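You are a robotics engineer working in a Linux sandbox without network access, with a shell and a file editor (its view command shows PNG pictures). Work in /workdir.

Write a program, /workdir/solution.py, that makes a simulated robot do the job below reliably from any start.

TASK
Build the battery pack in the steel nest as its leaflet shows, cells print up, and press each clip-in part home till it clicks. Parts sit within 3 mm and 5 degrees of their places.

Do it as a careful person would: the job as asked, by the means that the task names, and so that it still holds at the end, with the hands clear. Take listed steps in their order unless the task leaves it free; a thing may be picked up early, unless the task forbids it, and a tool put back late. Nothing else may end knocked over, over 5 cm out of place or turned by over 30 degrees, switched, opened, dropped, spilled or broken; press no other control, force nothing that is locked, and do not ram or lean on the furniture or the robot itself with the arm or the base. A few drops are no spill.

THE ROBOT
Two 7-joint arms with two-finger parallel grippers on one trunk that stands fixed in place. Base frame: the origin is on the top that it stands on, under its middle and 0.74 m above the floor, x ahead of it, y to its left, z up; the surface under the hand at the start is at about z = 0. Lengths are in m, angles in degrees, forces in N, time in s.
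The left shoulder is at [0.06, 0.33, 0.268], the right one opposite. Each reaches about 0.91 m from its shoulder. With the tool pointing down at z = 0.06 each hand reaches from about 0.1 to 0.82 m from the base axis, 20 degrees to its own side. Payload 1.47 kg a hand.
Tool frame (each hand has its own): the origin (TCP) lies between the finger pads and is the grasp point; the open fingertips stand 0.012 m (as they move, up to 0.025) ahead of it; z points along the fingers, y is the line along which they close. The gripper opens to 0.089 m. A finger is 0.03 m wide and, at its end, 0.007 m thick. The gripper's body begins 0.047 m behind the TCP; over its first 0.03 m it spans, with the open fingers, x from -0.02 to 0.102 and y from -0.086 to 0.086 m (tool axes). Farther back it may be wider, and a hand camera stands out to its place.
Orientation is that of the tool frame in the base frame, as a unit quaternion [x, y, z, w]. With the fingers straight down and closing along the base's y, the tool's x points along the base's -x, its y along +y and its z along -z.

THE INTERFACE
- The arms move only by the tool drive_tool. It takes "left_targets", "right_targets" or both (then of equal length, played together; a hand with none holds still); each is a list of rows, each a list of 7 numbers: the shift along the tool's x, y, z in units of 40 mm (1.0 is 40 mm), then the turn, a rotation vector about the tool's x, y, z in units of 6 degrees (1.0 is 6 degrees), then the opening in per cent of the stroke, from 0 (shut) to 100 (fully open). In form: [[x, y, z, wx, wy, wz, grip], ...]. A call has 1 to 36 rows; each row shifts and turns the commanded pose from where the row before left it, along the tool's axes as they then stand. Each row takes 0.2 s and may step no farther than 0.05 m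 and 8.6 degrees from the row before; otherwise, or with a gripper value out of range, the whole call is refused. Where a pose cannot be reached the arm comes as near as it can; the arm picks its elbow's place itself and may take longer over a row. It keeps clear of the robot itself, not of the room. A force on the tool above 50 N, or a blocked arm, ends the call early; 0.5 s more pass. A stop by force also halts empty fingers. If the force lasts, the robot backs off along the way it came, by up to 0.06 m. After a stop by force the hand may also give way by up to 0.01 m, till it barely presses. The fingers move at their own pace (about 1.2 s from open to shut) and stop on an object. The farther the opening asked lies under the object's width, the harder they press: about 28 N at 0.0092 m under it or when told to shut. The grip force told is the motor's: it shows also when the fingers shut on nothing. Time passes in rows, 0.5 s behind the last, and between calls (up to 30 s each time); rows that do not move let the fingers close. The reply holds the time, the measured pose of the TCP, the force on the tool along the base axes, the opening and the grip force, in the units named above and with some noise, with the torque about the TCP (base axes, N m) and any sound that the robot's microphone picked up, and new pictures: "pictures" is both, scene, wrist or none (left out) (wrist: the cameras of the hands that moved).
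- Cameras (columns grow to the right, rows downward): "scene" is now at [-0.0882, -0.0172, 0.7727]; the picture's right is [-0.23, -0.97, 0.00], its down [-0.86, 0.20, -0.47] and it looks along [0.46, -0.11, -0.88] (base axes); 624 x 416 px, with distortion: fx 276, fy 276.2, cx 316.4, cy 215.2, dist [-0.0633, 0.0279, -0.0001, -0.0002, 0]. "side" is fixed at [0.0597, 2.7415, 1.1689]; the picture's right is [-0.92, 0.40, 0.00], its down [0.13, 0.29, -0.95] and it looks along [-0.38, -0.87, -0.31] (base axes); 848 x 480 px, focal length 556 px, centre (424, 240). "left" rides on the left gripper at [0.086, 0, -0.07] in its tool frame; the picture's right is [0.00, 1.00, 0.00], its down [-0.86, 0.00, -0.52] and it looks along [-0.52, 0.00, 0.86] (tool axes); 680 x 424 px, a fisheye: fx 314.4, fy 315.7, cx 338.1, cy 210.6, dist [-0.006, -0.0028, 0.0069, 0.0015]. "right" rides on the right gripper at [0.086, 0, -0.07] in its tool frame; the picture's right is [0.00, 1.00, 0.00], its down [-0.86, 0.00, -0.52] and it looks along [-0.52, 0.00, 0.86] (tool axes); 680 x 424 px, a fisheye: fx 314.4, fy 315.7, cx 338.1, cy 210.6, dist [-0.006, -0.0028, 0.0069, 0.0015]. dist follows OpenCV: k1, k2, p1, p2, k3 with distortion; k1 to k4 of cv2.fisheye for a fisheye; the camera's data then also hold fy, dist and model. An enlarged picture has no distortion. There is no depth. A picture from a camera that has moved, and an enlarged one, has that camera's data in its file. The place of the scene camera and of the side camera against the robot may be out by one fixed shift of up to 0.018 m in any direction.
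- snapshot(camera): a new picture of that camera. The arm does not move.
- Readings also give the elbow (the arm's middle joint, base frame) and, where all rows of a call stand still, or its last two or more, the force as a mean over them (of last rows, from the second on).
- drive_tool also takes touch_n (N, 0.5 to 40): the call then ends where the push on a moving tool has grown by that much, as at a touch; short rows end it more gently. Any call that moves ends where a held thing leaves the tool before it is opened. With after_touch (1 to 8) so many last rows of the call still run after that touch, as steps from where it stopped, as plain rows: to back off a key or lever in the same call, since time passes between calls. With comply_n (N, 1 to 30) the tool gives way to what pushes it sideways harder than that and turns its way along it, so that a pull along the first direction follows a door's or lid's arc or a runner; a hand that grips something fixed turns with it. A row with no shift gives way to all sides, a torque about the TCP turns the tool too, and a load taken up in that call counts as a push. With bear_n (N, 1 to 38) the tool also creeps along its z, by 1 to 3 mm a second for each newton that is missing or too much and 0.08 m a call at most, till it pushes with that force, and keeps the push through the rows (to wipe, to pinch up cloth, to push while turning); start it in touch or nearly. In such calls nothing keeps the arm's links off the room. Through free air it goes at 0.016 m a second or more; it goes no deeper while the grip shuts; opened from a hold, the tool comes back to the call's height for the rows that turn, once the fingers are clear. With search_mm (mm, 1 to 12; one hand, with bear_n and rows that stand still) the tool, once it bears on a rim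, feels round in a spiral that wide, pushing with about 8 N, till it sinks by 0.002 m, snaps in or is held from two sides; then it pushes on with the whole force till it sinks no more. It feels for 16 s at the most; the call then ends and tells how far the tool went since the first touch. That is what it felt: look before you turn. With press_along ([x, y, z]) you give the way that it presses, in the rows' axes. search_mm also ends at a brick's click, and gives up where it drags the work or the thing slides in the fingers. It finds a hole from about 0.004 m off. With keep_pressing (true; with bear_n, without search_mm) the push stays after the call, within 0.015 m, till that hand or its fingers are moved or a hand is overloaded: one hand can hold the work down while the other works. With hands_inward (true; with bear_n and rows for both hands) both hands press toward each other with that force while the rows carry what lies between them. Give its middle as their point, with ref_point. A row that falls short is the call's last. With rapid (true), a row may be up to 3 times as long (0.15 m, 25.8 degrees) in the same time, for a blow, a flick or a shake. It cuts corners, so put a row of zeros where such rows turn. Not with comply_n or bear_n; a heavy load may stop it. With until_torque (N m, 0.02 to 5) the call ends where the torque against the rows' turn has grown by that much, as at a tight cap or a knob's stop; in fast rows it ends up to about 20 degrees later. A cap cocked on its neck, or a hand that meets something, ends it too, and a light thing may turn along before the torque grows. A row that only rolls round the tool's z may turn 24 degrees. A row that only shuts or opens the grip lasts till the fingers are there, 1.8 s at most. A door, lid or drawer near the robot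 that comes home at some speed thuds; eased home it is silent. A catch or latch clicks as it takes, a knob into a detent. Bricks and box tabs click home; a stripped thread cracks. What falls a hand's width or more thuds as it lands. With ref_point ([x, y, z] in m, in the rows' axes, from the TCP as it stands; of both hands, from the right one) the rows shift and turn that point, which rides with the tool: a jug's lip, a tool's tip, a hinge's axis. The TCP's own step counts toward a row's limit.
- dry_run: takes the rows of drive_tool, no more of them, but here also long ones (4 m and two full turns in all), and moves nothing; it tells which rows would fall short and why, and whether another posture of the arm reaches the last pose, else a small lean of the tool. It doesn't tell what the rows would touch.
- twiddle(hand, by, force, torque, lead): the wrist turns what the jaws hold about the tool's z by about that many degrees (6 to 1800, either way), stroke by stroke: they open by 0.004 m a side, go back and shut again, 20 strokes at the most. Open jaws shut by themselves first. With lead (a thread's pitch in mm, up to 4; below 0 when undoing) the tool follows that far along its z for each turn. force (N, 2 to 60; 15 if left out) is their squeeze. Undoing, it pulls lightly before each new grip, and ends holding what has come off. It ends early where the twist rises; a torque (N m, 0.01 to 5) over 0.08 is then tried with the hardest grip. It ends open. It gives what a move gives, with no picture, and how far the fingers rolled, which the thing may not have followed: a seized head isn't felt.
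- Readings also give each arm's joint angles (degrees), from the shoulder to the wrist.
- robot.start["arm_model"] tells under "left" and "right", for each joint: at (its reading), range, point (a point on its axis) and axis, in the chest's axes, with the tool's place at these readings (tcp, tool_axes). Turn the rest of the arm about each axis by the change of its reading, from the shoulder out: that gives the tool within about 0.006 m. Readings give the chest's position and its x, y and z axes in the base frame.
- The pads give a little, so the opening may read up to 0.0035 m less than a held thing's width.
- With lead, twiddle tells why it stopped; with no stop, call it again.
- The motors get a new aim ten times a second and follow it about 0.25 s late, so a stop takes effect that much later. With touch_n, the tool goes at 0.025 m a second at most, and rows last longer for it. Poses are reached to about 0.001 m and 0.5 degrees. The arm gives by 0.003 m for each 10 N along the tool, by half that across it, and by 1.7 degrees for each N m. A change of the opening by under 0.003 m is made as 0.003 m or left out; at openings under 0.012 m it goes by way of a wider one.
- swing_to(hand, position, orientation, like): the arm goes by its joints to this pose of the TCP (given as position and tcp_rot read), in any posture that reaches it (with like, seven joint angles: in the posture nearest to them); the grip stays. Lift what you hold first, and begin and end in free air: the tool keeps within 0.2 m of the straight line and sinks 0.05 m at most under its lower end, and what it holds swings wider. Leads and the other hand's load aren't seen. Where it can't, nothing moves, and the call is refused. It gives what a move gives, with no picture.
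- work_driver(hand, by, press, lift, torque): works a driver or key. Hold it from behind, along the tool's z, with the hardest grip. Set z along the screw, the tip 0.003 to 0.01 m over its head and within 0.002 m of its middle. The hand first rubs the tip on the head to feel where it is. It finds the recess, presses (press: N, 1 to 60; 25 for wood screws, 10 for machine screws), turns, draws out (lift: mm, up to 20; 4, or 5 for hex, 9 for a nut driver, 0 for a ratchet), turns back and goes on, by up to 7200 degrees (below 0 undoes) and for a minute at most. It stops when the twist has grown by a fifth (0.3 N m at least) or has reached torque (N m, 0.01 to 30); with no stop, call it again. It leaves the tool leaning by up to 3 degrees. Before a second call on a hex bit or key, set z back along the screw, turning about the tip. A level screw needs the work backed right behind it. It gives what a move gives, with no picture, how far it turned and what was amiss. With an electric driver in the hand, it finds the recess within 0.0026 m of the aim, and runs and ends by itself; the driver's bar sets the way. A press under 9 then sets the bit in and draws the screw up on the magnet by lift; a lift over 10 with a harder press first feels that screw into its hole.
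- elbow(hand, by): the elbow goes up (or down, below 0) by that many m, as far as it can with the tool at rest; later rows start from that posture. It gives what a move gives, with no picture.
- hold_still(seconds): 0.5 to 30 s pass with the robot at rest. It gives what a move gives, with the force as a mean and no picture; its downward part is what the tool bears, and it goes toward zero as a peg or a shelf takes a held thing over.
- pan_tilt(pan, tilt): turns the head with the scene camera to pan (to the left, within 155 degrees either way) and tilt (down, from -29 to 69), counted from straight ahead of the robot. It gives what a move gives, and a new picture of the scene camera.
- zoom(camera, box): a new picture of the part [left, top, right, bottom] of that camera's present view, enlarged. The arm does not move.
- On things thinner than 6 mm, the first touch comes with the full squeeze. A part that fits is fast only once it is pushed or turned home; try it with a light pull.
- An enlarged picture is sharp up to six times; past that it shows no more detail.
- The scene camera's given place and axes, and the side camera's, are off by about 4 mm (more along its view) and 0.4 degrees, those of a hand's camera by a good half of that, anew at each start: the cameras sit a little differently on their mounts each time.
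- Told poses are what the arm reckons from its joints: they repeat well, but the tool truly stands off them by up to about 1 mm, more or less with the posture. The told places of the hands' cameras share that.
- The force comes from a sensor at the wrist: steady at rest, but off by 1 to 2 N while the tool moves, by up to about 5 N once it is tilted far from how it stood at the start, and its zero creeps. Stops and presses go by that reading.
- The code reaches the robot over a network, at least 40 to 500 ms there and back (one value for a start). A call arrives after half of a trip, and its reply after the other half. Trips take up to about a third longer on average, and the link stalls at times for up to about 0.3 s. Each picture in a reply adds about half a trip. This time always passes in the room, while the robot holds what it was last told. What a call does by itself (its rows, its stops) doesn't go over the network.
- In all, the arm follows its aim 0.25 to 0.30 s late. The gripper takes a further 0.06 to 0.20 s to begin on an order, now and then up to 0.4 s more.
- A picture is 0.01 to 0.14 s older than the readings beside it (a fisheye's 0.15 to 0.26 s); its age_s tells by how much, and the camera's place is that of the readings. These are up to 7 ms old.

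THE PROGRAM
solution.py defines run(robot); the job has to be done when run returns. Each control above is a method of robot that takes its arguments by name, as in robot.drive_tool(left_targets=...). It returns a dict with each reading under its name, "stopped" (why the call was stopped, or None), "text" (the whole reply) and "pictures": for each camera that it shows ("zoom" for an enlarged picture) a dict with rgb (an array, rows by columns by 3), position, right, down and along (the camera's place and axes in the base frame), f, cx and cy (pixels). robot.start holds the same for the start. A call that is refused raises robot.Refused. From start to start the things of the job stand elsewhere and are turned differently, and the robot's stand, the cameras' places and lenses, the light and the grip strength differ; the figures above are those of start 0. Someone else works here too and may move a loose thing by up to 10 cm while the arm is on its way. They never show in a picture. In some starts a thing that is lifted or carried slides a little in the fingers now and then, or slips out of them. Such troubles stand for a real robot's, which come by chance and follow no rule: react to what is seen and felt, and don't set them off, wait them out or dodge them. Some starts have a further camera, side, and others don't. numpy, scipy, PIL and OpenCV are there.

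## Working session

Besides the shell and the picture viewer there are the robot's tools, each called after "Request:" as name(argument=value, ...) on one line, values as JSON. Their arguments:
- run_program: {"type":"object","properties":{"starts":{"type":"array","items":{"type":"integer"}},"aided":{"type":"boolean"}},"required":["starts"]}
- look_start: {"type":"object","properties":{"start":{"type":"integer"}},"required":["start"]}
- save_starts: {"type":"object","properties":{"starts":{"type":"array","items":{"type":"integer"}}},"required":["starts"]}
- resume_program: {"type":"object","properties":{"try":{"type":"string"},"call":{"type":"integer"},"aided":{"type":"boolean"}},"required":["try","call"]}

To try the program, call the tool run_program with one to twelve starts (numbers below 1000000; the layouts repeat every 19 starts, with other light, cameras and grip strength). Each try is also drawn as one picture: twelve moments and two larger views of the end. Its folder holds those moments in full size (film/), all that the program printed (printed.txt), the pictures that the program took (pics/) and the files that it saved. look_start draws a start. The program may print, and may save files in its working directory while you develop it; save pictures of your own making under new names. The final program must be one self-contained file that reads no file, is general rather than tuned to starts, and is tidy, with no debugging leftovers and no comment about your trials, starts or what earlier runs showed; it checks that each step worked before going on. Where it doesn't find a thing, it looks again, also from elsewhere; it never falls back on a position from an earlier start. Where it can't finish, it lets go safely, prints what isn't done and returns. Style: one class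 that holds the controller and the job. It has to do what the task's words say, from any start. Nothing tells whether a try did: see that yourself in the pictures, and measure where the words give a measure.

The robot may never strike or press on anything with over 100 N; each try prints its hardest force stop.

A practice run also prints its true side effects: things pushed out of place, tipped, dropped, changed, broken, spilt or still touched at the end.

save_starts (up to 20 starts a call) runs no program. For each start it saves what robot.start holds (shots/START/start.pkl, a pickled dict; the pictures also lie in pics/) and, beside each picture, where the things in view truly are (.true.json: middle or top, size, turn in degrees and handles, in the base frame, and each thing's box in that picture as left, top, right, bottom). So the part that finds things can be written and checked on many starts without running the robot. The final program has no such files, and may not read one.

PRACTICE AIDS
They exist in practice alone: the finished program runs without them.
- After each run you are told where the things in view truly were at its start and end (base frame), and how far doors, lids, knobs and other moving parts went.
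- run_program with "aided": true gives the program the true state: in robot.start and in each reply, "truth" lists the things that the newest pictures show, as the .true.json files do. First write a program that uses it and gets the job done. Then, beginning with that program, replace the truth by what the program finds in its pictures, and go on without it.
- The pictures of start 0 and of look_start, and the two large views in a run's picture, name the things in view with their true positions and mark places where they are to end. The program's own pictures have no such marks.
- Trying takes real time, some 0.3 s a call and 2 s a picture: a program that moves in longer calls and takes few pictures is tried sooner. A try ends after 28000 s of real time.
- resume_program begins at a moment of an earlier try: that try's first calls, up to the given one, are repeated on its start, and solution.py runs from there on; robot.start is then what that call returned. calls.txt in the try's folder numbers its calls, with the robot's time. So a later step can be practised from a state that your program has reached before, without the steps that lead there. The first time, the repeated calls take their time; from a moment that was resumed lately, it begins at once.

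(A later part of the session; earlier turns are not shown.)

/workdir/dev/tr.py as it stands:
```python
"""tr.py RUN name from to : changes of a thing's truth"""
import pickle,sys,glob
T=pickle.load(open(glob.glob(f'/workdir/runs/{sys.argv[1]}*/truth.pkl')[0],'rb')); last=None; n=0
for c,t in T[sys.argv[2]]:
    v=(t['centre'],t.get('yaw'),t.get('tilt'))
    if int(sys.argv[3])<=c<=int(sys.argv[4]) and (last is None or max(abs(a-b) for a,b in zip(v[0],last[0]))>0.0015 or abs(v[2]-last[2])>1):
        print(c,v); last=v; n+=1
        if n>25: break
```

```bash
cd /workdir/dev; cat src/30_class* src/40_arm*
```

```text
class PackBuilder:
    """Drives the robot, keeps track of what lies where, and does the job."""

    def __init__(self, robot):
        self.robot = robot
        self.reading = robot.start
        self.chest = pose(1000 * np.array(robot.start["chest position"]), np.transpose(robot.start["chest axes"]))
        self.aim = {hand: self.tool(hand) for hand in HANDS}
        self.agreed = dict.fromkeys(HANDS, 1)
        self.opening = dict.fromkeys(HANDS, FULL_OPENING)
        self.mount = {hand: inv(self.aim[hand]) @ camera_pose(robot.start["pictures"][hand]) for hand in HANDS}
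        self.calibrated = set()
        self.whites = {hand: [] for hand in HANDS}
        self.working = None
        self.load = None
        self.board = None
        self.nest = None
        self.clicks = 0
        self.popped = False
        self.bumps = []
        self.parts = [new_part(*step) for step in STEPS]

    # ------------------------------------------------------------------------------- the arms

    def call(self, control, **arguments):
        """Calls one of the robot's controls, keeps its readings and counts the clicks, less what popped off."""
        self.reading = getattr(self.robot, control)(**arguments)
        heard = self.reading["text"].partition("heard:")[2].partition("\n")[0]
        self.clicks += heard.count("snap") + heard.count("click") - heard.count("pop")
        self.popped |= "pop" in heard

    def tool(self, hand):
        """The pose of the tool as the arm last told it."""
        return pose(1000 * np.array(self.reading[hand + "_position"]),
                    Rotation.from_quat(self.reading[hand + "_tcp_rot"]).as_matrix())

    def joints(self, hand):
        return np.array(self.reading[hand + "_joint angles"])

    def gap(self, hand):
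        return 1000 * self.reading[hand + "_opening"]

    def force(self, hand):
        return np.array(self.reading[hand + "_wrist_force"])

    def column(self, hand):
        """Where the arm's column stands on the table."""
        return carry(self.chest, 1000 * np.array(self.robot.start["arm_model"][hand]["point"][:1]))[0] * [1, 1, 0]

    def forward(self, hand, joints):
        """For each row of joint angles: the tool's pose and the places and axes of the joints."""
        model = self.robot.start["arm_model"][hand]
        frames = np.tile(self.chest, (len(joints), 1, 1))
        places, axes = [], []
        turns = (joints - model["at"]).T
        for point, axis, turn in zip(1000 * np.array(model["point"]), unit(np.array(model["axis"])), turns):
            places.append(carry(frames, point[None])[:, 0])
            axes.append(frames[:, :3, :3] @ axis)
            step = np.tile(np.eye(4), (len(joints), 1, 1))
            step[:, :3, :3] = Rotation.from_rotvec(np.outer(turn, axis), degrees=True).as_matrix()
            step[:, :3, 3] = point - step[:, :3, :3] @ point
            frames = frames @ step
        tool = pose(1000 * np.array(model["tcp"]), Rotation.from_matrix(np.transpose(model["tool_axes"])).as_matrix())
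        return frames @ tool, np.stack(places, 1), np.stack(axes, 1)

    def solve(self, hand, goals, joints):
        """Joint angles that reach the goals, found from the given ones, and how awkward each posture is."""
        low, high = np.transpose(self.robot.start["arm_model"][hand]["range"])
        joints = joints.copy()
        for sweep in range(32):
            tools, places, axes = self.forward(hand, joints)
            twist = Rotation.from_matrix(goals[:, :3, :3] @ np.swapaxes(tools[:, :3, :3], 1, 2)).as_rotvec()
            error = np.hstack([(goals - tools)[:, :3, 3] / 300, twist])
            slopes = np.dstack([np.cross(axes, tools[:, None, :3, 3] - places) / 300, axes])
            free = np.clip(np.minimum(joints - low, high - joints) / 25, 0.05, 1) ** 2
            free[:, 6] = 1
            wish = -np.radians(joints) * [0, 0, 0.15, 0, 0.05, 0, 0] * free * (sweep < 24)
            weighted = slopes * free[:, :, None]
            rest = error - np.einsum("nj,njk->nk", wish, slopes)
            pull = np.linalg.solve(np.swapaxes(slopes, 1, 2) @ weighted + 1e-3 * np.eye(6), rest[..., None])
            step = wish + (weighted @ pull)[..., 0]
            joints += np.degrees(step / np.maximum(1, np.abs(step).max(1, keepdims=True) / 0.5))
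            joints[:, 6] = (joints[:, 6] + 180) % 360 - 180
            joints[:, :6] = np.clip(joints[:, :6], low[:6] + 1, high[:6] - 1)
        room = np.minimum(joints - low, high - joints)
        forearm = np.linspace(places[:, 3, :2], places[:, 4, :2], 8)
        cost = (np.sum(np.maximum(0, 1 - room / 18) ** 2, axis=1) * 2 + np.sum((joints[:, [2, 4]] / 130) ** 2, axis=1)
                + np.maximum(0, 1 - joints[:, 3] / 55) * 4 + np.maximum(0, 1 - (places[:, 4, 2] - 60) / 60) * 4)
        clear = np.all([norm(forearm - (x, y), axis=2).min(0) > radius + 70 for x, y, radius, _ in HEAD_POSTS], axis=0)
        return joints, np.where((norm(error, axis=1) < 0.004) & (room[:, [3, 6]].min(1) > 3) & clear, cost, np.inf)

    def postures(self, hand, goals):
        """The most natural posture for each goal and its awkwardness, infinite where there is none."""
        model = self.robot.start["arm_model"][hand]
        side = np.sign(model["axis"][0][2])
        outward = goals[:, :3, 3] - 200 * goals[:, :3, 2] - self.column(hand)
        bearing = side * np.degrees(np.arctan2(outward[:, 1], outward[:, 0]))
        best, cost = np.zeros((len(goals), 7)), np.full(len(goals), np.inf)
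        for seed in POSTURE_SEEDS:
            todo = np.flatnonzero(cost > 1.0)
            if len(todo):
                joints, trial = self.solve(hand, goals[todo], seed + np.outer(bearing[todo], np.eye(7)[0]))
                better = trial < cost[todo]
                best[todo[better]], cost[todo[better]] = joints[better], trial[better]
        return best, cost

    def rows(self, hand, waypoints, step, turn):
        """The rows that take the commanded pose through the waypoints."""
        rows, last = [], self.aim[hand]
        for goal in waypoints:
            shift, twist = goal[:3, 3] - last[:3, 3], turn_between(last, goal)
            count = int(max(1, np.ceil(norm(shift) / step), np.ceil(norm(twist) / turn)))
            for k in range(count):
                along = blend(last, goal, k / count)[:3, :3].T @ shift
                rows.append([*map(float, along / count / 40), *map(float, twist / count / 6),
                             float(np.clip(100 * self.opening[hand] / FULL_OPENING, 0, 100))])
            last = goal
        return rows

    def rehearse(self, hand, waypoints):
        """What the robot says to these waypoints, without moving."""
        try:
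            return self.robot.dry_run(**{hand + "_targets": self.rows(hand, waypoints, 1000, 170)})["text"]
        except self.robot.Refused:
            return "would fall short"

    def drive(self, hand, waypoints, step=40.0, turn=8.0, **options):
        """Moves the tool through the waypoints. False if a touch or anything else ended the move early.

        Rows count from the commanded pose, which the arm doesn't tell, so it is tracked here and
        averaged against the readings.
        """
        rows = self.rows(hand, waypoints, step, turn)
        for first in range(0, len(rows), 36):
            self.call("drive_tool", **{hand + "_targets": rows[first:first + 36]}, **options)
            if self.reading["stopped"]:
                break
        told, goal = self.tool(hand), waypoints[-1]
        astray = norm((told - goal)[:3, 3]) > 2 or norm(turn_between(told, goal)) > 1
        far = norm((goal - self.aim[hand])[:3, 3]) > 100
        self.agreed[hand] = 1 if self.reading["stopped"] or astray or far else min(self.agreed[hand] + 1, 4)
        self.aim[hand] = blend(goal, told, 1 / self.agreed[hand])
        return not self.reading["stopped"] and norm((told - goal)[:3, 3]) < 5 and norm(turn_between(told, goal)) < 3

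    def set_opening(self, hand, opening):
        if opening != self.opening[hand]:
            self.opening[hand] = opening
            self.call("drive_tool", **{hand + "_targets": self.rows(hand, [self.aim[hand]], 40, 8)})

    def leeway(self, hand, points):
        """How far each set of points stays from the robot's own columns, its other arm and its head's pole."""
        arms = [np.add(OWN_POSTS if other == hand else OTHER_ARM_POSTS, [*self.column(other), 0]) for other in HANDS]
        gaps = [np.hypot(norm(points[..., :2] - (x, y), axis=-1), np.maximum(0, points[..., 2] - top)) - radius
                for x, y, radius, top in np.vstack([HEAD_POSTS, *arms])]
        return np.min(gaps, axis=(0, -1))

    def route(self, hand, goal, joints):
        """Waypoints that take the hand and its load to the goal: round the robot itself and over all on the table."""
        start, column = self.aim[hand], self.column(hand)
        swing = joints - self.joints(hand)
        count = int(np.clip(max(norm((goal - start)[:3, 3]) / 36, np.abs(swing).max() / 7.5), 2, 26))
        path, places, _ = self.forward(hand, np.linspace(self.joints(hand), joints, count + 1))
        wrists = places[:, 5] - path[:, :3, 3]
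        path[0], path[-1] = start, goal
        line = np.linspace(start[:3, 3], goal[:3, 3], count + 1) - column
        radii = norm(line[:, :2], axis=1)
        bearings = np.linspace(*np.arctan2(line[[0, -1], 1], line[[0, -1], 0]), count + 1)
        outward = np.c_[np.cos(bearings), np.sin(bearings), 0 * bearings]
        path[:, :2, 3] = (column + outward * np.maximum(radii, min(280, radii[0], radii[-1]))[:, None])[:, :2]
        path[:, 2, 3] = line[:, 2]
        points = np.vstack([hand_points(self.opening[hand])] + [body.corners for body in self.load_solids()])
        away = unit(X + outward * (outward[:, 1:2] * column[1] > 0))
        for _ in range(20):
            folded = norm((path[:, :3, 3] + wrists - column)[:, :2], axis=1) < 175
            cramped = folded | (self.leeway(hand, carry(path, points)) < 35)
            path[cramped, :3, 3] += 12 * away[cramped]
        path = np.array([start, *path, goal])
        legs = np.array([[blend(a, b, share) for share in np.linspace(0, 1, 5)] for a, b in zip(path, path[1:])])
        points = carry(legs, points)
        floor = np.maximum(self.relief(20, outskirts=True)(points) + 15, 55)
        needed = np.max(legs[..., 2, 3] + np.max(floor - points[..., 2], axis=-1), axis=1)
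        heights = np.max([path[:, 2, 3], np.r_[needed, 0], np.r_[0, needed]], axis=0)
        path[:, 2, 3] = np.minimum(np.maximum.accumulate(heights), np.maximum.accumulate(heights[::-1])[::-1])
        path = [*path, goal]
        return [way for way, last in zip(path, [start, *path]) if way is goal or not np.allclose(way, last, atol=0.01)]

    def follow(self, hand, goal, joints, then=()):
        """Takes the direct route to the goal, if the arm can do that and go on through the further poses."""
        path, pace = self.route(hand, goal, joints), (25, 6) if self.load else (40, 8)
        if "fall short" in self.rehearse(hand, [*path, *then]):
            return False
        arrived = self.drive(hand, path, *pace)
        if self.reading["stopped"] and (not self.load or self.holding()):
            self.bumps.append(self.tool(hand)[:3, 3])
        return arrived

    def open_space(self, hand, tool, joints):
        """A pose out in the open, with its posture, that is easily reached from this pose and posture."""
        spot = [np.clip(tool[0, 3], 340, 400), tool[1, 3], 240]
        downward = turn_onto(-Z, tool[:3, 2])
        tools = np.array([pose(spot, share * downward) @ pose(turn=tool[:3, :3]) for share in (0, 0.5, 1)])
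        postures, cost = self.solve(hand, tools, np.tile(joints, (len(tools), 1)))
        best = np.argmin(cost + np.abs(postures - joints).max(1) / 100)
        return tools[best], postures[best]

    def swing(self, hand, goal, joints):
        """Lifts the hand well off the table and lets the arm find its own way into the posture. False if it can't."""
        self.drive(hand, [shifted(self.aim[hand], max(0, 200 - self.aim[hand][2, 3]) * Z)], 25)
        if self.tool(hand)[2, 3] < 150:
            return False
        try:
            self.call("swing_to", hand=hand, position=(goal[:3, 3] / 1000).tolist(), like=joints.tolist(),
                      orientation=Rotation.from_matrix(goal[:3, :3]).as_quat().tolist())
        except self.robot.Refused:
            return False
        self.aim[hand], self.agreed[hand] = self.tool(hand), 1
        return not self.reading["stopped"]

    def travel(self, hand, goal, joints, then=()):
        """Brings the tool to the goal, so that it can go on through the further poses. False if it can't.

        If the arm can't take the direct route, it goes by way of the open space before the robot,
        and swings round there if need be. It doesn't try again once it has bumped into something.
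        """
        bumps = len(self.bumps)
        if self.follow(hand, goal, joints, then):
            return True
        if len(self.bumps) > bumps or "no clear posture" in self.rehearse(hand, [goal, *then]):
            return False
        in_the_open = self.follow(hand, *self.open_space(hand, self.aim[hand], self.joints(hand)))
        if in_the_open and self.follow(hand, goal, joints, then):
            return True
        if len(self.bumps) > bumps:
            return False
        return self.swing(hand, *self.open_space(hand, goal, joints)) and self.follow(hand, goal, joints, then)

    def park(self, hand):
        """Moves the hand out to its own side, clear of the work. False if it can't get there."""
        column = self.column(hand)
        spot = column + [105, 385 * np.sign(column[1]), 330]
        goals = np.array([pose(spot, yaw * Z) @ POINTING_DOWN for yaw in range(0, 360, 30)])
        joints, cost = self.postures(hand, goals)
        order = np.argsort(cost + np.abs(joints - self.joints(hand)).max(1) / 100)
        return any(self.travel(hand, goals[k], joints[k]) for k in order[:3])

    def hands(self):
        """Both hands, the working one first."""
        return sorted(HANDS, key=lambda hand: hand != self.working)

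    def take_over(self, hand):
        """Makes this the working hand: the other one leaves the table first. False if that one can't."""
        if hand != self.working and self.park(next(other for other in HANDS if other != hand)):
            self.working = hand
            self.calibrate(hand)
        return hand == self.working

    # ------------------------------------------------------------------- what is on the table

    def scenery(self, without=None):
        """The solids of everything whose place is known, in the base frame."""
        if self.board is None:
            return []
        solids = placed(BOARD_SOLIDS, self.board) + placed(DRAWINGS["nest"], self.nest)
        for part in self.parts:
            if part.pose is not None and part is not without and not (self.load and part is self.load.part):
                solids += placed(part.shape.solids, part.pose)
        return solids

    def relief(self, margin, without=None, outskirts=False, columns=False):
        """A function that gives the height of what stands under points, with everything widened by the margin."""
        solids = self.scenery(without)
        if outskirts:
            solids += placed(OUTSKIRTS, self.board) if self.board is not None else UNEXPLORED
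        if columns:
            solids += HEAD_POLE + [body for hand in HANDS for body in placed(ARM_COLUMN, pose(self.column(hand)))]
        corners = np.concatenate([np.array([[300.0, 0, 0]])] + [body.corners for body in solids])[:, :2]
        corner = np.maximum(corners.min(0) - margin - 9, [-300, -1100])
        far = np.minimum(corners.max(0) + margin + 9, 900)
        cell, table = max(0.4, margin / 5), 0 if self.board is None else self.board[2, 3] - KIT_BOARD_THICKNESS
        heights = np.full(np.int32((far - corner) / cell)[::-1], table, np.float32)
        for body in sorted(solids, key=lambda s: s.corners[:, 2].max()):
            outline = cv2.convexHull(np.int32(16 * (body.corners[:, :2] - corner) / cell))
            top = float(body.corners[:, 2].max())
            cv2.fillConvexPoly(heights, outline, top, shift=4)
            if margin > 0:
                cv2.polylines(heights, [outline], True, top, max(1, round(2 * margin / cell)), shift=4)

        def under(points):
            at = np.clip(((points[..., :2] - corner) / cell + 0.5).astype(int), 0, np.array(heights.shape[::-1]) - 1)
            return heights[at[..., 1], at[..., 0]]
        return under
```

```bash
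cd /workdir/dev; cat src/50_camera* src/60_find*
```

```text
    # ------------------------------------------------------------------------ taking pictures

    def photo(self, hand, target, radius):
        """An enlarged picture of what lies within the radius of the target, from where the hand is."""
        self.call("hold_still", seconds=0.5)
        lens = self.robot.start["pictures"][hand]
        seen = carry(inv(self.tool(hand) @ self.mount[hand]), target[None])[0]
        height, width = lens["rgb"].shape[:2]
        half = lens["f"] * max(np.arctan(radius / norm(seen)), np.radians(9))
        middle = [lens["cx"], lens["cy"]] + lens["f"] * np.radians(angle_between(seen, Z)) * unit(seen[:2])
        middle = np.clip(middle, 20, [width - 20, height - 20])
        box = np.clip([middle - half, middle + half], 0, [width, height])
        picture = self.robot.zoom(camera=hand, box=box.ravel().tolist())["pictures"]["zoom"]
        tool = self.tool(hand)
        return Record(hand=hand, tool=tool, camera=tool @ self.mount[hand], rgb=picture["rgb"], cache={},
                      f=picture["f"], centre=np.array([picture["cx"], picture["cy"]]) - 0.5,
                      screens=finger_solids(self.gap(hand)) + HAND_BODY[:1])

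    def calibrate(self, hand):
        """Works out from a picture of the open fingers how the camera really sits on the hand, once for each hand."""
        if hand in self.calibrated:
            return
        self.set_opening(hand, FULL_OPENING)
        view = self.photo(hand, self.tool(hand)[:3, 3], 70)
        view.screens = view.screens[len(OPEN_FINGERS.solids):]
        match = self.fit(OPEN_FINGERS, view.tool, [view], [], 5, FIXED, MOUNT_PLAY)
        if match.edges > 0.68:
            self.mount[hand] = inv(view.tool) @ match.views[0].camera
            self.calibrated.add(hand)

    def balance(self, view):
        """Takes the kit board's colour in the picture as this camera's white."""
        board = SHAPES["kit board"]
        points = board.faces.points[board.faces.normals[:, 2] > 0]
        screens = self.screens(view, placed(DRAWINGS["nest"], self.nest))
        points = points[self.in_sight(board, self.board, view, screens, points)]
        if len(points) > 25:
            at = pixels(view, carry(inv(view.camera) @ self.board, points))
            self.whites[view.hand].append(np.median(tones_at(view, at[None], 1.5)[0], axis=0))

    def white(self, hand):
        return np.median(self.whites[hand] or [USUAL_WHITE], axis=0)

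    def vantages(self, hand, target, radius, distance, slant, unlike, facing):
        """The most suitable tool poses from which the hand can look at the target, with their postures and costs."""
        raised = np.clip(np.degrees(np.arctan(radius / distance)) - 7, 0, 17)
        sights = [(0, 0)] + list(itertools.product(range(0, 360, 30), (18, 34, 50)))
        looking = POINTING_DOWN @ pose(turn=-raised * X)
        cameras = np.array([pose(target, bearing * Z) @ pose(turn=off * Y) @ pose(distance * Z, roll * Z) @ looking
                            for bearing, off in sights for roll in range(0, 360, 45)])
        tools, sights = cameras @ inv(self.mount[hand]), cameras[:, :3, 3] - target
        points = carry(tools, hand_points(FULL_OPENING))
        room, leeway = (points[..., 2] - self.relief(15)(points)).min(1), self.leeway(hand, points)
        within = (points[..., 2] - self.relief(10, outskirts=True)(points)).min(1) > 0
        sight_lines = target + np.linspace(0.2, 0.9, 20)[:, None] * sights[:, None]
        blind = (sight_lines[..., 2] < self.relief(5, columns=True)(sight_lines)).any(1)
        lean = angle_between(tools[:, :3, 2], -Z)
        dislike = ((angle_between(sights, Z) - slant) / 16) ** 2 + (lean / 70) ** 2
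        dislike += 6 * blind + 8 * np.exp(-leeway / 25)
        for bump in self.bumps:
            dislike += 30 * np.exp(-norm(tools[:, :3, 3] - bump, axis=1) / 60)
        for view in unlike:
            dislike += 6 * np.maximum(0, 1 - angle_between(sights, view.camera[:3, 3] - target) / 60)
        if facing is not None:
            dislike += 12 * np.maximum(0, 0.6 - unit(sights) @ facing)
        usable = np.flatnonzero(within & (room > 30) & (leeway > 25) & (lean < 70))
        joints, cost = self.postures(hand, tools[usable])
        cost += dislike[usable] + np.abs(joints - self.joints(hand)).max(1) / 120 + 6 * self.hands().index(hand)
        return [Record(hand=hand, tool=tools[usable[k]], joints=joints[k], cost=cost[k])
                for k in np.argsort(cost)[:8] if np.isfinite(cost[k])]

    def look_at(self, target, radius, distance, slant=0, unlike=(), facing=None):
        """Takes a picture of the target from the place that suits best. None if neither arm finds such a place.

        It is best seen at this slant, from other sides than in the unlike pictures and, with
        facing, from that side.
        """
        places = [place for hand in HANDS
                  for place in self.vantages(hand, target, radius, distance, slant, unlike, facing)]
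        for place in sorted(places, key=lambda place: place.cost):
            if self.take_over(place.hand):
                self.set_opening(place.hand, FULL_OPENING)
                if self.travel(place.hand, place.tool, place.joints):
                    self.calibrate(place.hand)
                    view = self.photo(place.hand, target, radius)
                    if self.board is not None and distance > 250:
                        self.balance(view)
                    return view
        return None

    # ------------------------------------------------------------------------- finding things

    def identify(self, part, views, centre, span, tries, guesses=()):
        """The match that explains the pictures best, within the span of the centre or near one of the guesses."""
        shape, others = part.shape, self.scenery(without=part)
        ground, under = self.relief(0, without=part), planes_of(others)
        starts = []
        for start in self.search(shape, views, centre, span, RESTING[part.kind], ground, shape.size / 22)[1]:
            if all(apart(shape, start, other) > 0.2 * shape.size for other in starts):
                starts.append(start)
            if len(starts) == tries:
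                break

        def tried(start, reach=max(3, shape.size / 12)):
            match = self.fit(shape, start, views, others, reach, (4, 4, 4, 15, 15, 15))
            body = carry(match.pose, np.vstack([shape.corners, shape.edges.points]))
            sunk = np.mean(inside(under, body + 2 * Z) | (body[:, 2] < -2.5))
            afloat = np.min(body[:, 2] - ground(body)) - 3
            turned = part.bearing is not None and norm(turn_between(part.bearing, match.pose)) > 60
            area, agreement = match.by_colour.get(MARKS.get(part.kind), (0, 0))
            match.marked = min(area / 20, 1) * (2 * agreement - 1)
            match.merit = match.evidence + 0.5 * match.colour + 0.25 * match.marked
            match.merit -= 2 * sunk + 0.03 * max(0, afloat) + 3 * turned
            return match
        best = max(map(tried, [*starts, *guesses]), key=lambda match: match.merit)
        matches = [best, *map(tried, twins(shape, best.pose, (X, Y, Z))[1:])]
        if len(views) > 1:
            flat = twins(shape, levelled(shape, best.pose), (X, Y, Z))
            matches += [tried(shifted(start, offset), 1) for start in flat for offset in PROBES]
        return max(matches, key=lambda match: match.merit)

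    def shows_colour(self, shape, view, place):
        """Whether the picture shows enough of the shape's main colour round the place."""
        image, covered = self.flattened(view, place, 20, 2.0)
        return np.sum(likeness(image / self.white(view.hand), shape.solids[0].colour) * covered) > shape.size / 2

    def leads(self, part, views, places):
        """The likeliest spots for the part round each place that shows its colour, with the picture; the best first."""
        shape, found = part.shape, []
        ground, turns = self.relief(0, without=part, columns=True), RESTING[part.kind]
        turns = turns[np.abs(turns[:, 2, :3]).max(1) > 0.99]
        off_centre = []
        for view in views:
            at = pixels(view, carry(inv(view.camera), places))
            clear = in_picture(view, at) & ~hidden(self.screens(view, []), places, view.camera[:3, 3])
            off_centre.append(np.where(clear, np.abs(at / view.rgb.shape[1::-1] - 0.5).max(1), np.inf))
        for place, offs in zip(places, np.transpose(off_centre)):
            for k in np.argsort(offs)[:1 if offs.min() < 0.3 else 2]:
                if np.isfinite(offs[k]) and self.shows_colour(shape, views[k], place):
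                    scores, poses = self.search(shape, [views[k]], place, 38, turns, ground, max(1.5, shape.size / 30))
                    middles = carry(poses, shape.middle[None])[:, 0]
                    scores = scores - 0.15 * (ground(middles) > self.board[2, 3] + 10)
                    first = np.argmax(scores)
                    elsewhere = norm((middles - middles[first])[:, :2], axis=1) > 0.7 * shape.size
                    second = np.argmax(np.where(elsewhere, scores, -1))
                    found += [(scores[n], middles[n], views[k]) for n in {first, second}]
        return [lead[1:] for lead in sorted(found, key=lambda lead: -lead[0])]

    def doubt(self, part, place):
        """What speaks against the part's lying there: looks in vain, something much like it, or the place itself."""
        doubles = [self.middle_of(other) for other in self.parts
                   if other is not part and other.kind == part.kind and other.pose is not None and not other.home]
        doubles += [carry(self.board, np.array([at]))[0] for at in LOOKALIKES.get(part.kind, [])]
        in_vain, alike_there = (sum(norm((place - other)[:2]) < 0.4 * part.shape.size for other in others)
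                                for others in (part.missed_at, doubles))
        remote = inside(planes_of(placed(OUTSKIRTS, self.board)), np.array([[*place[:2], 40]]))[0]
        return 0.3 * in_vain + 10 * alike_there + 0.4 * remote

    def spot(self, part, views, places):
        """Looks for the part round the places, in pictures from above. False if it stays in doubt.

        The likeliest rough pose becomes the part's, and those that are nearly as likely are kept as its rivals.
        """
        shape, ranked, tried = part.shape, [], []
        for place, view in self.leads(part, views, places):
            repeats = sum(norm(place - other) < 0.4 * shape.size for other in tried)
            if len(tried) < 9 + 2 * len(part.missed_at) and repeats < 2 and self.doubt(part, place) < 1:
                tried.append(place)
                match = self.identify(part, [view], place, 4 + shape.size / 6, 8)
                doubt = self.doubt(part, carry(match.pose, shape.middle[None])[0])
                if match.merit > 0.15 and match.colour > 0.2 and doubt < 1:
                    ranked.append((match.merit + match.colour - doubt, match.pose))
        ranked.sort(key=lambda entry: -entry[0])
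        part.rivals = []
        for rank, where in ranked:
            middles = carry(np.array([where, *part.rivals]), shape.middle[None])[:, 0]
            if rank > ranked[0][0] - 0.35 and np.all(norm((middles[1:] - middles[0])[:, :2], axis=1) > shape.size / 2):
                part.rivals.append(where)
        part.pose = part.rivals.pop(0) if ranked else None
        return bool(ranked) and ranked[0][0] > 1.7 and not part.rivals

    def middle_of(self, part):
        return carry(part.pose, part.shape.middle[None])[0]

    def measure_nest(self, near):
        """The nest's pose, measured from close by. None if it doesn't stand near the given pose."""
        views, pack = [], placed(self.built(), near @ CHASSIS_IN_NEST)
        for _ in range(3):
            views += filter(None, [self.look_at(near[:3, 3] + 15 * Z, 105, 260, 25, views)])
        match = self.fit(SHAPES["nest"], near, views, pack, 6, LEVEL)
        return pose(match.pose[:3, 3], turn_between(np.eye(4), match.pose)[2] * Z) if match.edges > 0.6 else None

    def find_kit(self):
        """Finds the kit board from high up, and then measures the nest on it from close by."""
        for place in np.array([[300.0, y, 0] for y in (-200, -480, 100, -340, -50, 400)]):
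            view = self.look_at(place, 330, 560)
            if view is None:
                continue
            start = self.search(SHAPES["kit"], [view], place, 240, RESTING["kit"], self.relief(0), 6)[1][0]
            match = self.fit(SHAPES["kit"], start, [view], [], 12, LEVEL)
            if match.evidence > 0.6:
                self.board = self.nest = shifted(match.pose, (KIT_BOARD_THICKNESS - match.pose[2, 3]) * Z)
                self.board = self.nest = self.measure_nest(self.nest)
                if self.nest is not None:
                    return True
        return False

    def follow_nest(self):
        """The nest stands loose: finds it again, where it was or else round there, in case it has been pushed."""
        found = self.measure_nest(self.nest)
        view = self.look_at(self.nest[:3, 3], 230, 480) if found is None else None
        if view:
            shape = shape_of(DRAWINGS["nest"] + placed(self.built(), CHASSIS_IN_NEST))
            turns = np.array([pose(turn=yaw * Z) @ pose(turn=self.nest[:3, :3]) for yaw in range(-60, 61, 3)])
            start = self.search(shape, [view], self.nest[:3, 3], 130, turns @ pose(-shape.middle),
                                lambda points: np.full(points.shape[:-1], self.nest[2, 3] + shape.low[2]), 4)[1][0]
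            found = self.measure_nest(self.fit(shape, start, [view], [], 8, LEVEL).pose)
        if found is not None:
            found[2, 3] = self.nest[2, 3]
            if apart(SHAPES["nest"], found, self.nest) > 1.5:
                self.nest = found
        for part in self.parts:
            if part.home:
                part.pose = self.pack() @ part.seat

    def survey(self, parts, slant=0):
        """Looks for the parts all over the kit board and round it. Gives those whose place is still in doubt."""
        tiles = carry(self.board, SURVEY_TILES)
        views = list(filter(None, (self.look_at(tile, 175 + 2 * slant, 420, slant) for tile in tiles)))
        wider = 74 if slant else 0
        places = carry(self.board, lattice(spaced(-330 - wider, 330 + wider, 74), spaced(-270 - wider, 215, 74), [5]))
        easiest_first = sorted(parts, key=lambda part: {"black": 1, "white": 2}.get(part.shape.solids[0].colour, 0))
        return [part for part in easiest_first if not self.spot(part, views, places)]

    def examine(self, part):
        """Measures the part from close by, from several sides. False if it isn't where it was thought to be."""
        shape, views, facing, found = part.shape, [], None, False
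        centre, distance = self.middle_of(part), max(185, 1.45 * shape.size)
        for attempt in range(5):
            views += filter(None, [self.look_at(centre, shape.size / 2 + 20, distance, 32, views, facing)])
            if attempt == 0 or not views:
                continue
            match = self.identify(part, views[-3:], centre, 10 + shape.size / 8, 8, [part.pose])
            if match.edges >= 0.66 and match.colour >= 0.45:
                part.pose, found = self.settled(part, match.pose), True
                centre, facing = self.middle_of(part), part.pose[:3, 2]
                if part.kind not in MARKS or match.marked > 0.4 or facing[2] < -0.5:
                    break
            elif attempt > 1 and (match.edges < 0.5 or match.colour < 0.3):
                break
        return found

    def settled(self, part, where):
        """The measured pose, laid flat if it nearly is and set down on what is under it if it nearly rests there."""
        shape = part.shape
        where = max(alike(part.kind, where), key=lambda twin: twin[2, 2])
        if apart(shape, where, levelled(shape, where)) < 1.2:
            where = levelled(shape, where)
        body = carry(where, np.vstack([shape.corners, shape.edges.points]))
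        gap = np.min(body[:, 2] - self.relief(0, without=part)(body))
        return shifted(where, -gap * Z) if abs(gap) < 2.5 else where

    def confirm(self, part):
        """Examines the part at its supposed pose and then at the rival ones. It has no pose then if it is at none."""
        while part.pose is not None:
            if self.examine(part):
                part.rivals, part.missed_at = [], []
                return True
            part.last_seen = self.middle_of(part)
            part.missed_at.append(part.last_seen)
            part.pose = part.rivals.pop(0) if part.rivals else None
        return False

    def find_nearby(self, part):
        """Finds and measures the part where it was, or else round there."""
        if self.confirm(part):
            return True
        view = None if part.last_seen is None else self.look_at(part.last_seen, 175, 420)
        if view:
            self.spot(part, [view], part.last_seen * [1, 1, 0] + lattice(*[spaced(-148, 148, 74)] * 2, [13]))
        return self.confirm(part)

    def locate(self, part):
        """Finds and measures the part wherever it is, looking all over from several slants if need be."""
        if self.find_nearby(part):
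            return True
        for slant in (0, 25, 0, 35):
            self.survey([part], slant)
            if self.confirm(part):
                return True
        return False
```

```bash
cd /workdir/dev; cat src/00_geometry*; grep -n "OUTSKIRTS\|UNEXPLORED\|SURVEY_TILES\|BOARD_SOLIDS\|KIT_BOARD\|LOOKALIKES\|def levelled\|def new_part\|RESTING\|def finger\|def knuckles\|HAND_BODY\|PAD_HALF\|def hand_points" -A2 src/10_shapes.py src/20_pictures.py | cut -c1-170 | head -150
```

```text
"""Builds the battery pack in its steel nest, as the leaflet shows.

Every part is found and measured with the hand cameras, by matching its drawing against the edges
and colours in the pictures. A planner picks a grip that is clear both where the part lies and
where it goes; a part that lies wrong is first stood up on the kit board. Each part is looked at
again in the hand and in its seat, and the clip-in parts are pressed home with the shut fingertips.

Lengths are in mm, angles in degrees, forces in N. A pose is a 4 x 4 matrix.
"""
import functools
import itertools
from types import SimpleNamespace as Record

import cv2
import numpy as np
from numpy.lib.stride_tricks import sliding_window_view
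from numpy.linalg import inv, norm
from scipy.spatial.transform import Rotation

# ---------------------------------------------------------------------------------- geometry

X, Y, Z = np.eye(3)
HANDS = ("right", "left")


def pose(at=(0, 0, 0), turn=(0, 0, 0)):
    """A pose from a place and either a rotation vector or a rotation matrix."""
    result = np.eye(4)
    result[:3, 3] = at
    result[:3, :3] = turn if np.ndim(turn) == 2 else Rotation.from_rotvec(turn, degrees=True).as_matrix()
    return result


def carry(poses, points):
    """The points as one pose, or each of a stack of poses, carries them."""
    return points @ np.swapaxes(poses[..., :3, :3], -1, -2) + poses[..., None, :3, 3]


def shifted(poses, by):
    result = poses.copy()
    result[..., :3, 3] += by
    return result


def turn_between(a, b):
    """The rotation vector from pose a to pose b, in a's axes."""
    return Rotation.from_matrix(a[:3, :3].T @ b[:3, :3]).as_rotvec(degrees=True)


def turn_onto(goal, direction):
    """The rotation vector that turns the direction onto the goal by the shortest way."""
    return Rotation.align_vectors([goal], [direction])[0].as_rotvec(degrees=True)


def blend(a, b, share):
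    return shifted(a, share * (b[:3, 3] - a[:3, 3])) @ pose(turn=share * turn_between(a, b))


def unit(vectors):
    return vectors / (norm(vectors, axis=-1, keepdims=True) + 1e-12)


def angle_between(a, b):
    return np.degrees(np.arccos(np.clip(np.sum(unit(a) * unit(b), axis=-1), -1, 1)))


def spaced(low, high, step):
    """Evenly spaced values from low to high, both included, at most step apart."""
    return np.linspace(low, high, int(np.ceil(abs(high - low) / step - 1e-9)) + 1)


def lattice(*axes):
    return np.array(list(itertools.product(*axes)), float)


POINTING_DOWN = pose(turn=180 * Y)
ROLLS = (np.eye(4), pose(turn=180 * Z))

src/10_shapes.py:45:KIT_BOARD_THICKNESS = 8
src/10_shapes.py-46-DRAWINGS = {
src/10_shapes.py-47-    "nest": solid("steel", 88, 41.8, (3, 15), bevel=0.6)
--
src/10_shapes.py:50:    "kit board": solid("beige", 280, (-85, 215), (-KIT_BOARD_THICKNESS, 0)),
src/10_shapes.py-51-    "fuse holder": socket("grey", (250, 25), (6, 12.7), (0.9, 7.6), (0, 5.5, 6.1), 0.35),
src/10_shapes.py-52-    "other holders": socket("grey", (250, 96.5), (10, 15), (7, 12), (0, 3.5, 5), 1)
--
src/10_shapes.py:171:def levelled(shape, where):
src/10_shapes.py-172-    """The pose turned about the shape's middle till it lies flat, with its lowest point as high as before."""
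src/10_shapes.py-173-    up = np.argmax(np.abs(where[2, :3]))
--
src/10_shapes.py:194:RESTING = {kind: resting_turns(shape, (12, 24)) for kind, shape in SHAPES.items()}
src/10_shapes.py:195:RESTING["kit"] = np.array([pose(turn=yaw * Z) for yaw in range(0, 360, 2)]) @ pose(-SHAPES["kit"].middle)
src/10_shapes.py-196-
src/10_shapes.py-197-# What is fixed to the kit board. Its frame has its origin under the nest's usual place.
src/10_shapes.py:198:BOARD_SOLIDS = DRAWINGS["kit board"] + DRAWINGS["fuse holder"] + DRAWINGS["other holders"]
src/10_shapes.py-199-
src/10_shapes.py-200-# The colour that tells which way round a part lies, where its outline hardly does.
--
src/10_shapes.py:204:LOOKALIKES = {"tab bridge": [(250, 96.5, 0)]}
src/10_shapes.py-205-
src/10_shapes.py-206-# The parts that squash in a grip.
--
src/10_shapes.py:227:def new_part(kind, place, clips):
src/10_shapes.py-228-    """The record of a part that is still to be found and installed. Its bearing is how it must roughly be turned."""
src/10_shapes.py-229-    return Record(kind=kind, shape=SHAPES[kind], seat=pose(place), clips=clips, home=False, pose=None, bearing=None,
--
src/10_shapes.py:236:PAD_HALF_WIDTH = 14.7
src/10_shapes.py-237-PAD_LENGTH = 38.8
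src/10_shapes.py-238-FULL_OPENING = 88.9
src/10_shapes.py:239:HAND_BODY = (solid("white", 27, 52, (-100, -47)) + solid("white", 38, 50, (-170, -100))
src/10_shapes.py-240-             + solid("black", (-62, -35), 18, (-127, -82)) + solid("black", (68, 108), 24, (-106, -65))
src/10_shapes.py-241-             + solid("white", 48, 48, (-290, -170)))
--
src/10_shapes.py:244:def finger_reach(opening):
src/10_shapes.py-245-    """How far the fingertips stand ahead of the tool's origin."""
src/10_shapes.py-246-    return 24.05 - 55 * (1 - np.sqrt(1 - ((opening / 2 - 9) / 55) ** 2))
--
src/10_shapes.py:249:def fingertips(opening):
src/10_shapes.py-250-    """The pad, the plate and the rib of each finger."""
src/10_shapes.py-251-    side, tip = opening / 2, finger_reach(opening)
src/10_shapes.py:252:    return paired(solid("black", PAD_HALF_WIDTH, (side - 0.1, side + 2.1), (tip - PAD_LENGTH, tip), bevel=0.4)
src/10_shapes.py-253-                  + solid("black", 15.5, (side + 2.1, side + 7.1), (tip - PAD_LENGTH, tip - 0.9))
src/10_shapes.py-254-                  + solid("black", 7.6, (side + 7.1, side + 14), (tip - PAD_LENGTH, tip - 10.3)))
--
src/10_shapes.py:257:def knuckles(opening):
src/10_shapes.py-258-    side, root = opening / 2, finger_reach(opening) - PAD_LENGTH
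src/10_shapes.py-259-    return paired(solid("black", 14, (side + 1, side + 46), (-60, root), (0, 0, 0, 26)))
--
src/10_shapes.py:262:def finger_solids(opening):
src/10_shapes.py-263-    return fingertips(opening) + knuckles(opening)
src/10_shapes.py-264-
--
src/10_shapes.py:272:HAND_BODY_POINTS = np.vstack([wire_points(HAND_BODY, 25), face_samples(HAND_BODY, planes_of(HAND_BODY), 25).points])
src/10_shapes.py-273-
src/10_shapes.py-274-
src/10_shapes.py:275:def hand_points(opening):
src/10_shapes.py:276:    return np.vstack([HAND_BODY_POINTS, wire_points(finger_solids(opening), 10)])
src/10_shapes.py-277-
src/10_shapes.py-278-
--
src/10_shapes.py:292:OUTSKIRTS = (solid("", (370, 900), 700, (0, 140)) + solid("", (-900, -400), 700, (0, 140))
src/10_shapes.py-293-             + solid("", (-400, -305), 700, (0, 30))
src/10_shapes.py-294-             + [s for k in range(8) for s in solid("", 900, (250 + 20 * k, 700), (0, 35 * (k + 1)))])
src/10_shapes.py:295:UNEXPLORED = solid("", 1200, 1200, (0, 250))
src/10_shapes.py-296-
--
src/20_pictures.py:11:SURVEY_TILES = np.array([[-240, -120, 0], [-240, 140, 0], [0, 140, 0], [240, 140, 0], [240, -120, 0], [0, -120, 0]])
src/20_pictures.py-12-
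src/20_pictures.py-13-# Each colour as it looks beside the kit board: its ranges of hue, of saturation and of brightness.
```

```bash
cd /workdir/dev; cat u3.py; echo ----; cat u4.py; echo ----; ls ../runs/043_start110/*.pkl ../runs/043_start115/*.pkl; python tr.py 043_start115 fuse 800 1000 | tail -30
```

```text
import time,pickle,re,numpy as np
src=open('/workdir/solution.py').read().split('# ======================= development harness')[0]
exec(src)
class R:
    start=pickle.load(open('/workdir/runs/037_start112/start.pkl','rb'))
    Refused=Exception
    def dry_run(self,**k): return {'text':''}
    def drive_tool(self,**k): return b.reading
b=PackBuilder(R())
state,_=pickle.load(open('/workdir/runs/037_start112/state9.pkl','rb'))
parts=b.parts; vars(b).update(state)
for p,q in zip(b.parts,parts): p.shape=q.shape
b.reading={**b.reading,'text':''}
allp=b.parts
for n in (2,5,7,8,9,10):
    for k,p in enumerate(allp): p.home=k<n
    b.parts=allp
    t=time.time()
    pack=new_part(*STEPS[0]);pack.shape=shape_of(b.built());pack.pose=b.pack()@pose((4,0,4),(0,-1.7,0))
    b.parts=[pack]
    g=grips_on(pack);t1=time.time()
    plan=b.best_plan(pack,g)
    print(n,len(g.tools),'%.1f %.1f'%(t1-t,time.time()-t1),plan.hand,plan.rough,plan.goal.final,'%.1f'%plan.costs[0],plan.width,angle_between(plan.grasp[:3,2],-Z).round(),carry(plan.grip,np.array([[0,0,finger_reach(plan.width)]]))[0].round(1))
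----
import sys,json,glob,pickle,cv2,numpy as np
exec(''.join(open(f).read() for f in sorted(glob.glob('/workdir/dev/src/*.py'))))
np.set_printoptions(precision=1,suppress=True,linewidth=200)
def rv(T): return f"{T[:3,3]}r{Rotation.from_matrix(T[:3,:3]).as_rotvec(degrees=True)}"
def resumed(run,k):
    d=glob.glob(f'/workdir/runs/{run}*')[0]
    b=PackBuilder(Record(start=pickle.load(open(d+'/start.pkl','rb')))); b.mount0=dict(b.mount); fresh=b.parts
    vars(b).update(pickle.load(open(f'{d}/state{k}.pkl','rb'))[0]); b.dir=d
    for p,q in zip(b.parts,fresh): vars(p).update({k: v for k, v in vars(q).items() if k not in vars(p) or k in ("seat","shape")})
    return b
def view(b,n,hand='right'):
    j=json.load(open(f'{b.dir}/pics/{n:03d}_zoom.json')); rgb=cv2.imread(f'{b.dir}/pics/{n:03d}_zoom.png')[...,::-1].copy()
    tool=camera_pose(j)@inv(b.mount0[hand])
    return Record(hand=hand,tool=tool,camera=tool@b.mount[hand],rgb=rgb,cache={},f=j['f'],centre=np.array([j['cx'],j['cy']])-.5,screens=finger_solids(FULL_OPENING)+HAND_BODY[:1])
def zooms(b,lo,hi):
    calls=[int(l.split()[0]) for l in open(b.dir+'/calls.txt') if l.split()[-1]=='zoom']
    pics=sorted(int(f.split('/')[-1].split('_')[0]) for f in glob.glob(b.dir+'/pics/*_zoom.png'))
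    assert len(calls)==len(pics),(len(calls),len(pics))
    return [p for c,p in zip(calls,pics) if lo<=c<=hi]
if __name__=='__main__':
    b=resumed('042_start101',5); part=b.parts[5]
    print(zooms(b,507,530),zooms(b,676,705))
    good=b.nest@pose((250.7,-76.9,6.2),(119.7,-16.1,118.2))
    zs=zooms(b,508,530)[:4]
    for ns in (zs[:2],zs[:3],zs[1:4]):
        V=[view(b,n) for n in ns]; others=b.scenery(without=part)
        for name,st in (('good',good),('settled',b.settled(part,good))):
            for reach in (3.1,2,1):
                m=b.fit(part.shape,st,V,others,reach,(4,4,4,15,15,15)); print(ns,name,reach,'e%.2f ev%.2f'%(m.edges,m.evidence),rv(inv(b.nest)@m.pose))
        m=b.identify(part,V,carry(good,part.shape.middle[None])[0],14,8,[]); print('identify e%.2f ev%.2f'%(m.edges,m.evidence),rv(inv(b.nest)@m.pose))
----
../runs/043_start110/start.pkl
../runs/043_start110/state0.pkl
../runs/043_start110/state1.pkl
../runs/043_start110/state2.pkl
../runs/043_start110/state3.pkl
../runs/043_start110/truth.pkl
../runs/043_start115/start.pkl
../runs/043_start115/state0.pkl
../runs/043_start115/state1.pkl
../runs/043_start115/state2.pkl
../runs/043_start115/state3.pkl
../runs/043_start115/state4.pkl
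../runs/043_start115/state5.pkl
../runs/043_start115/state6.pkl
../runs/043_start115/state7.pkl
../runs/043_start115/truth.pkl
800 ([0.377, -0.079, 0.011], 175.0, 90)
806 ([0.377, -0.079, 0.04], 5.0, 90)
810 ([0.25, -0.384, 0.003], -2.0, 90)
863 ([0.249, -0.385, 0.033], -48.0, 90)
867 ([0.339, -0.379, 0.214], -91.0, 90)
895 ([0.376, -0.265, 0.125], 178.0, 100)
897 ([0.25, -0.384, 0.04], -81.0, 90)
898 ([0.25, -0.384, 0.003], -9.0, 90)
985 ([0.25, -0.384, 0.032], 166.0, 90)
989 ([0.339, -0.382, 0.214], 143.0, 90)
991 ([0.371, -0.603, 0.02], 179.0, 165)
992 ([0.384, -0.687, 0.01], -170.0, 90)
```

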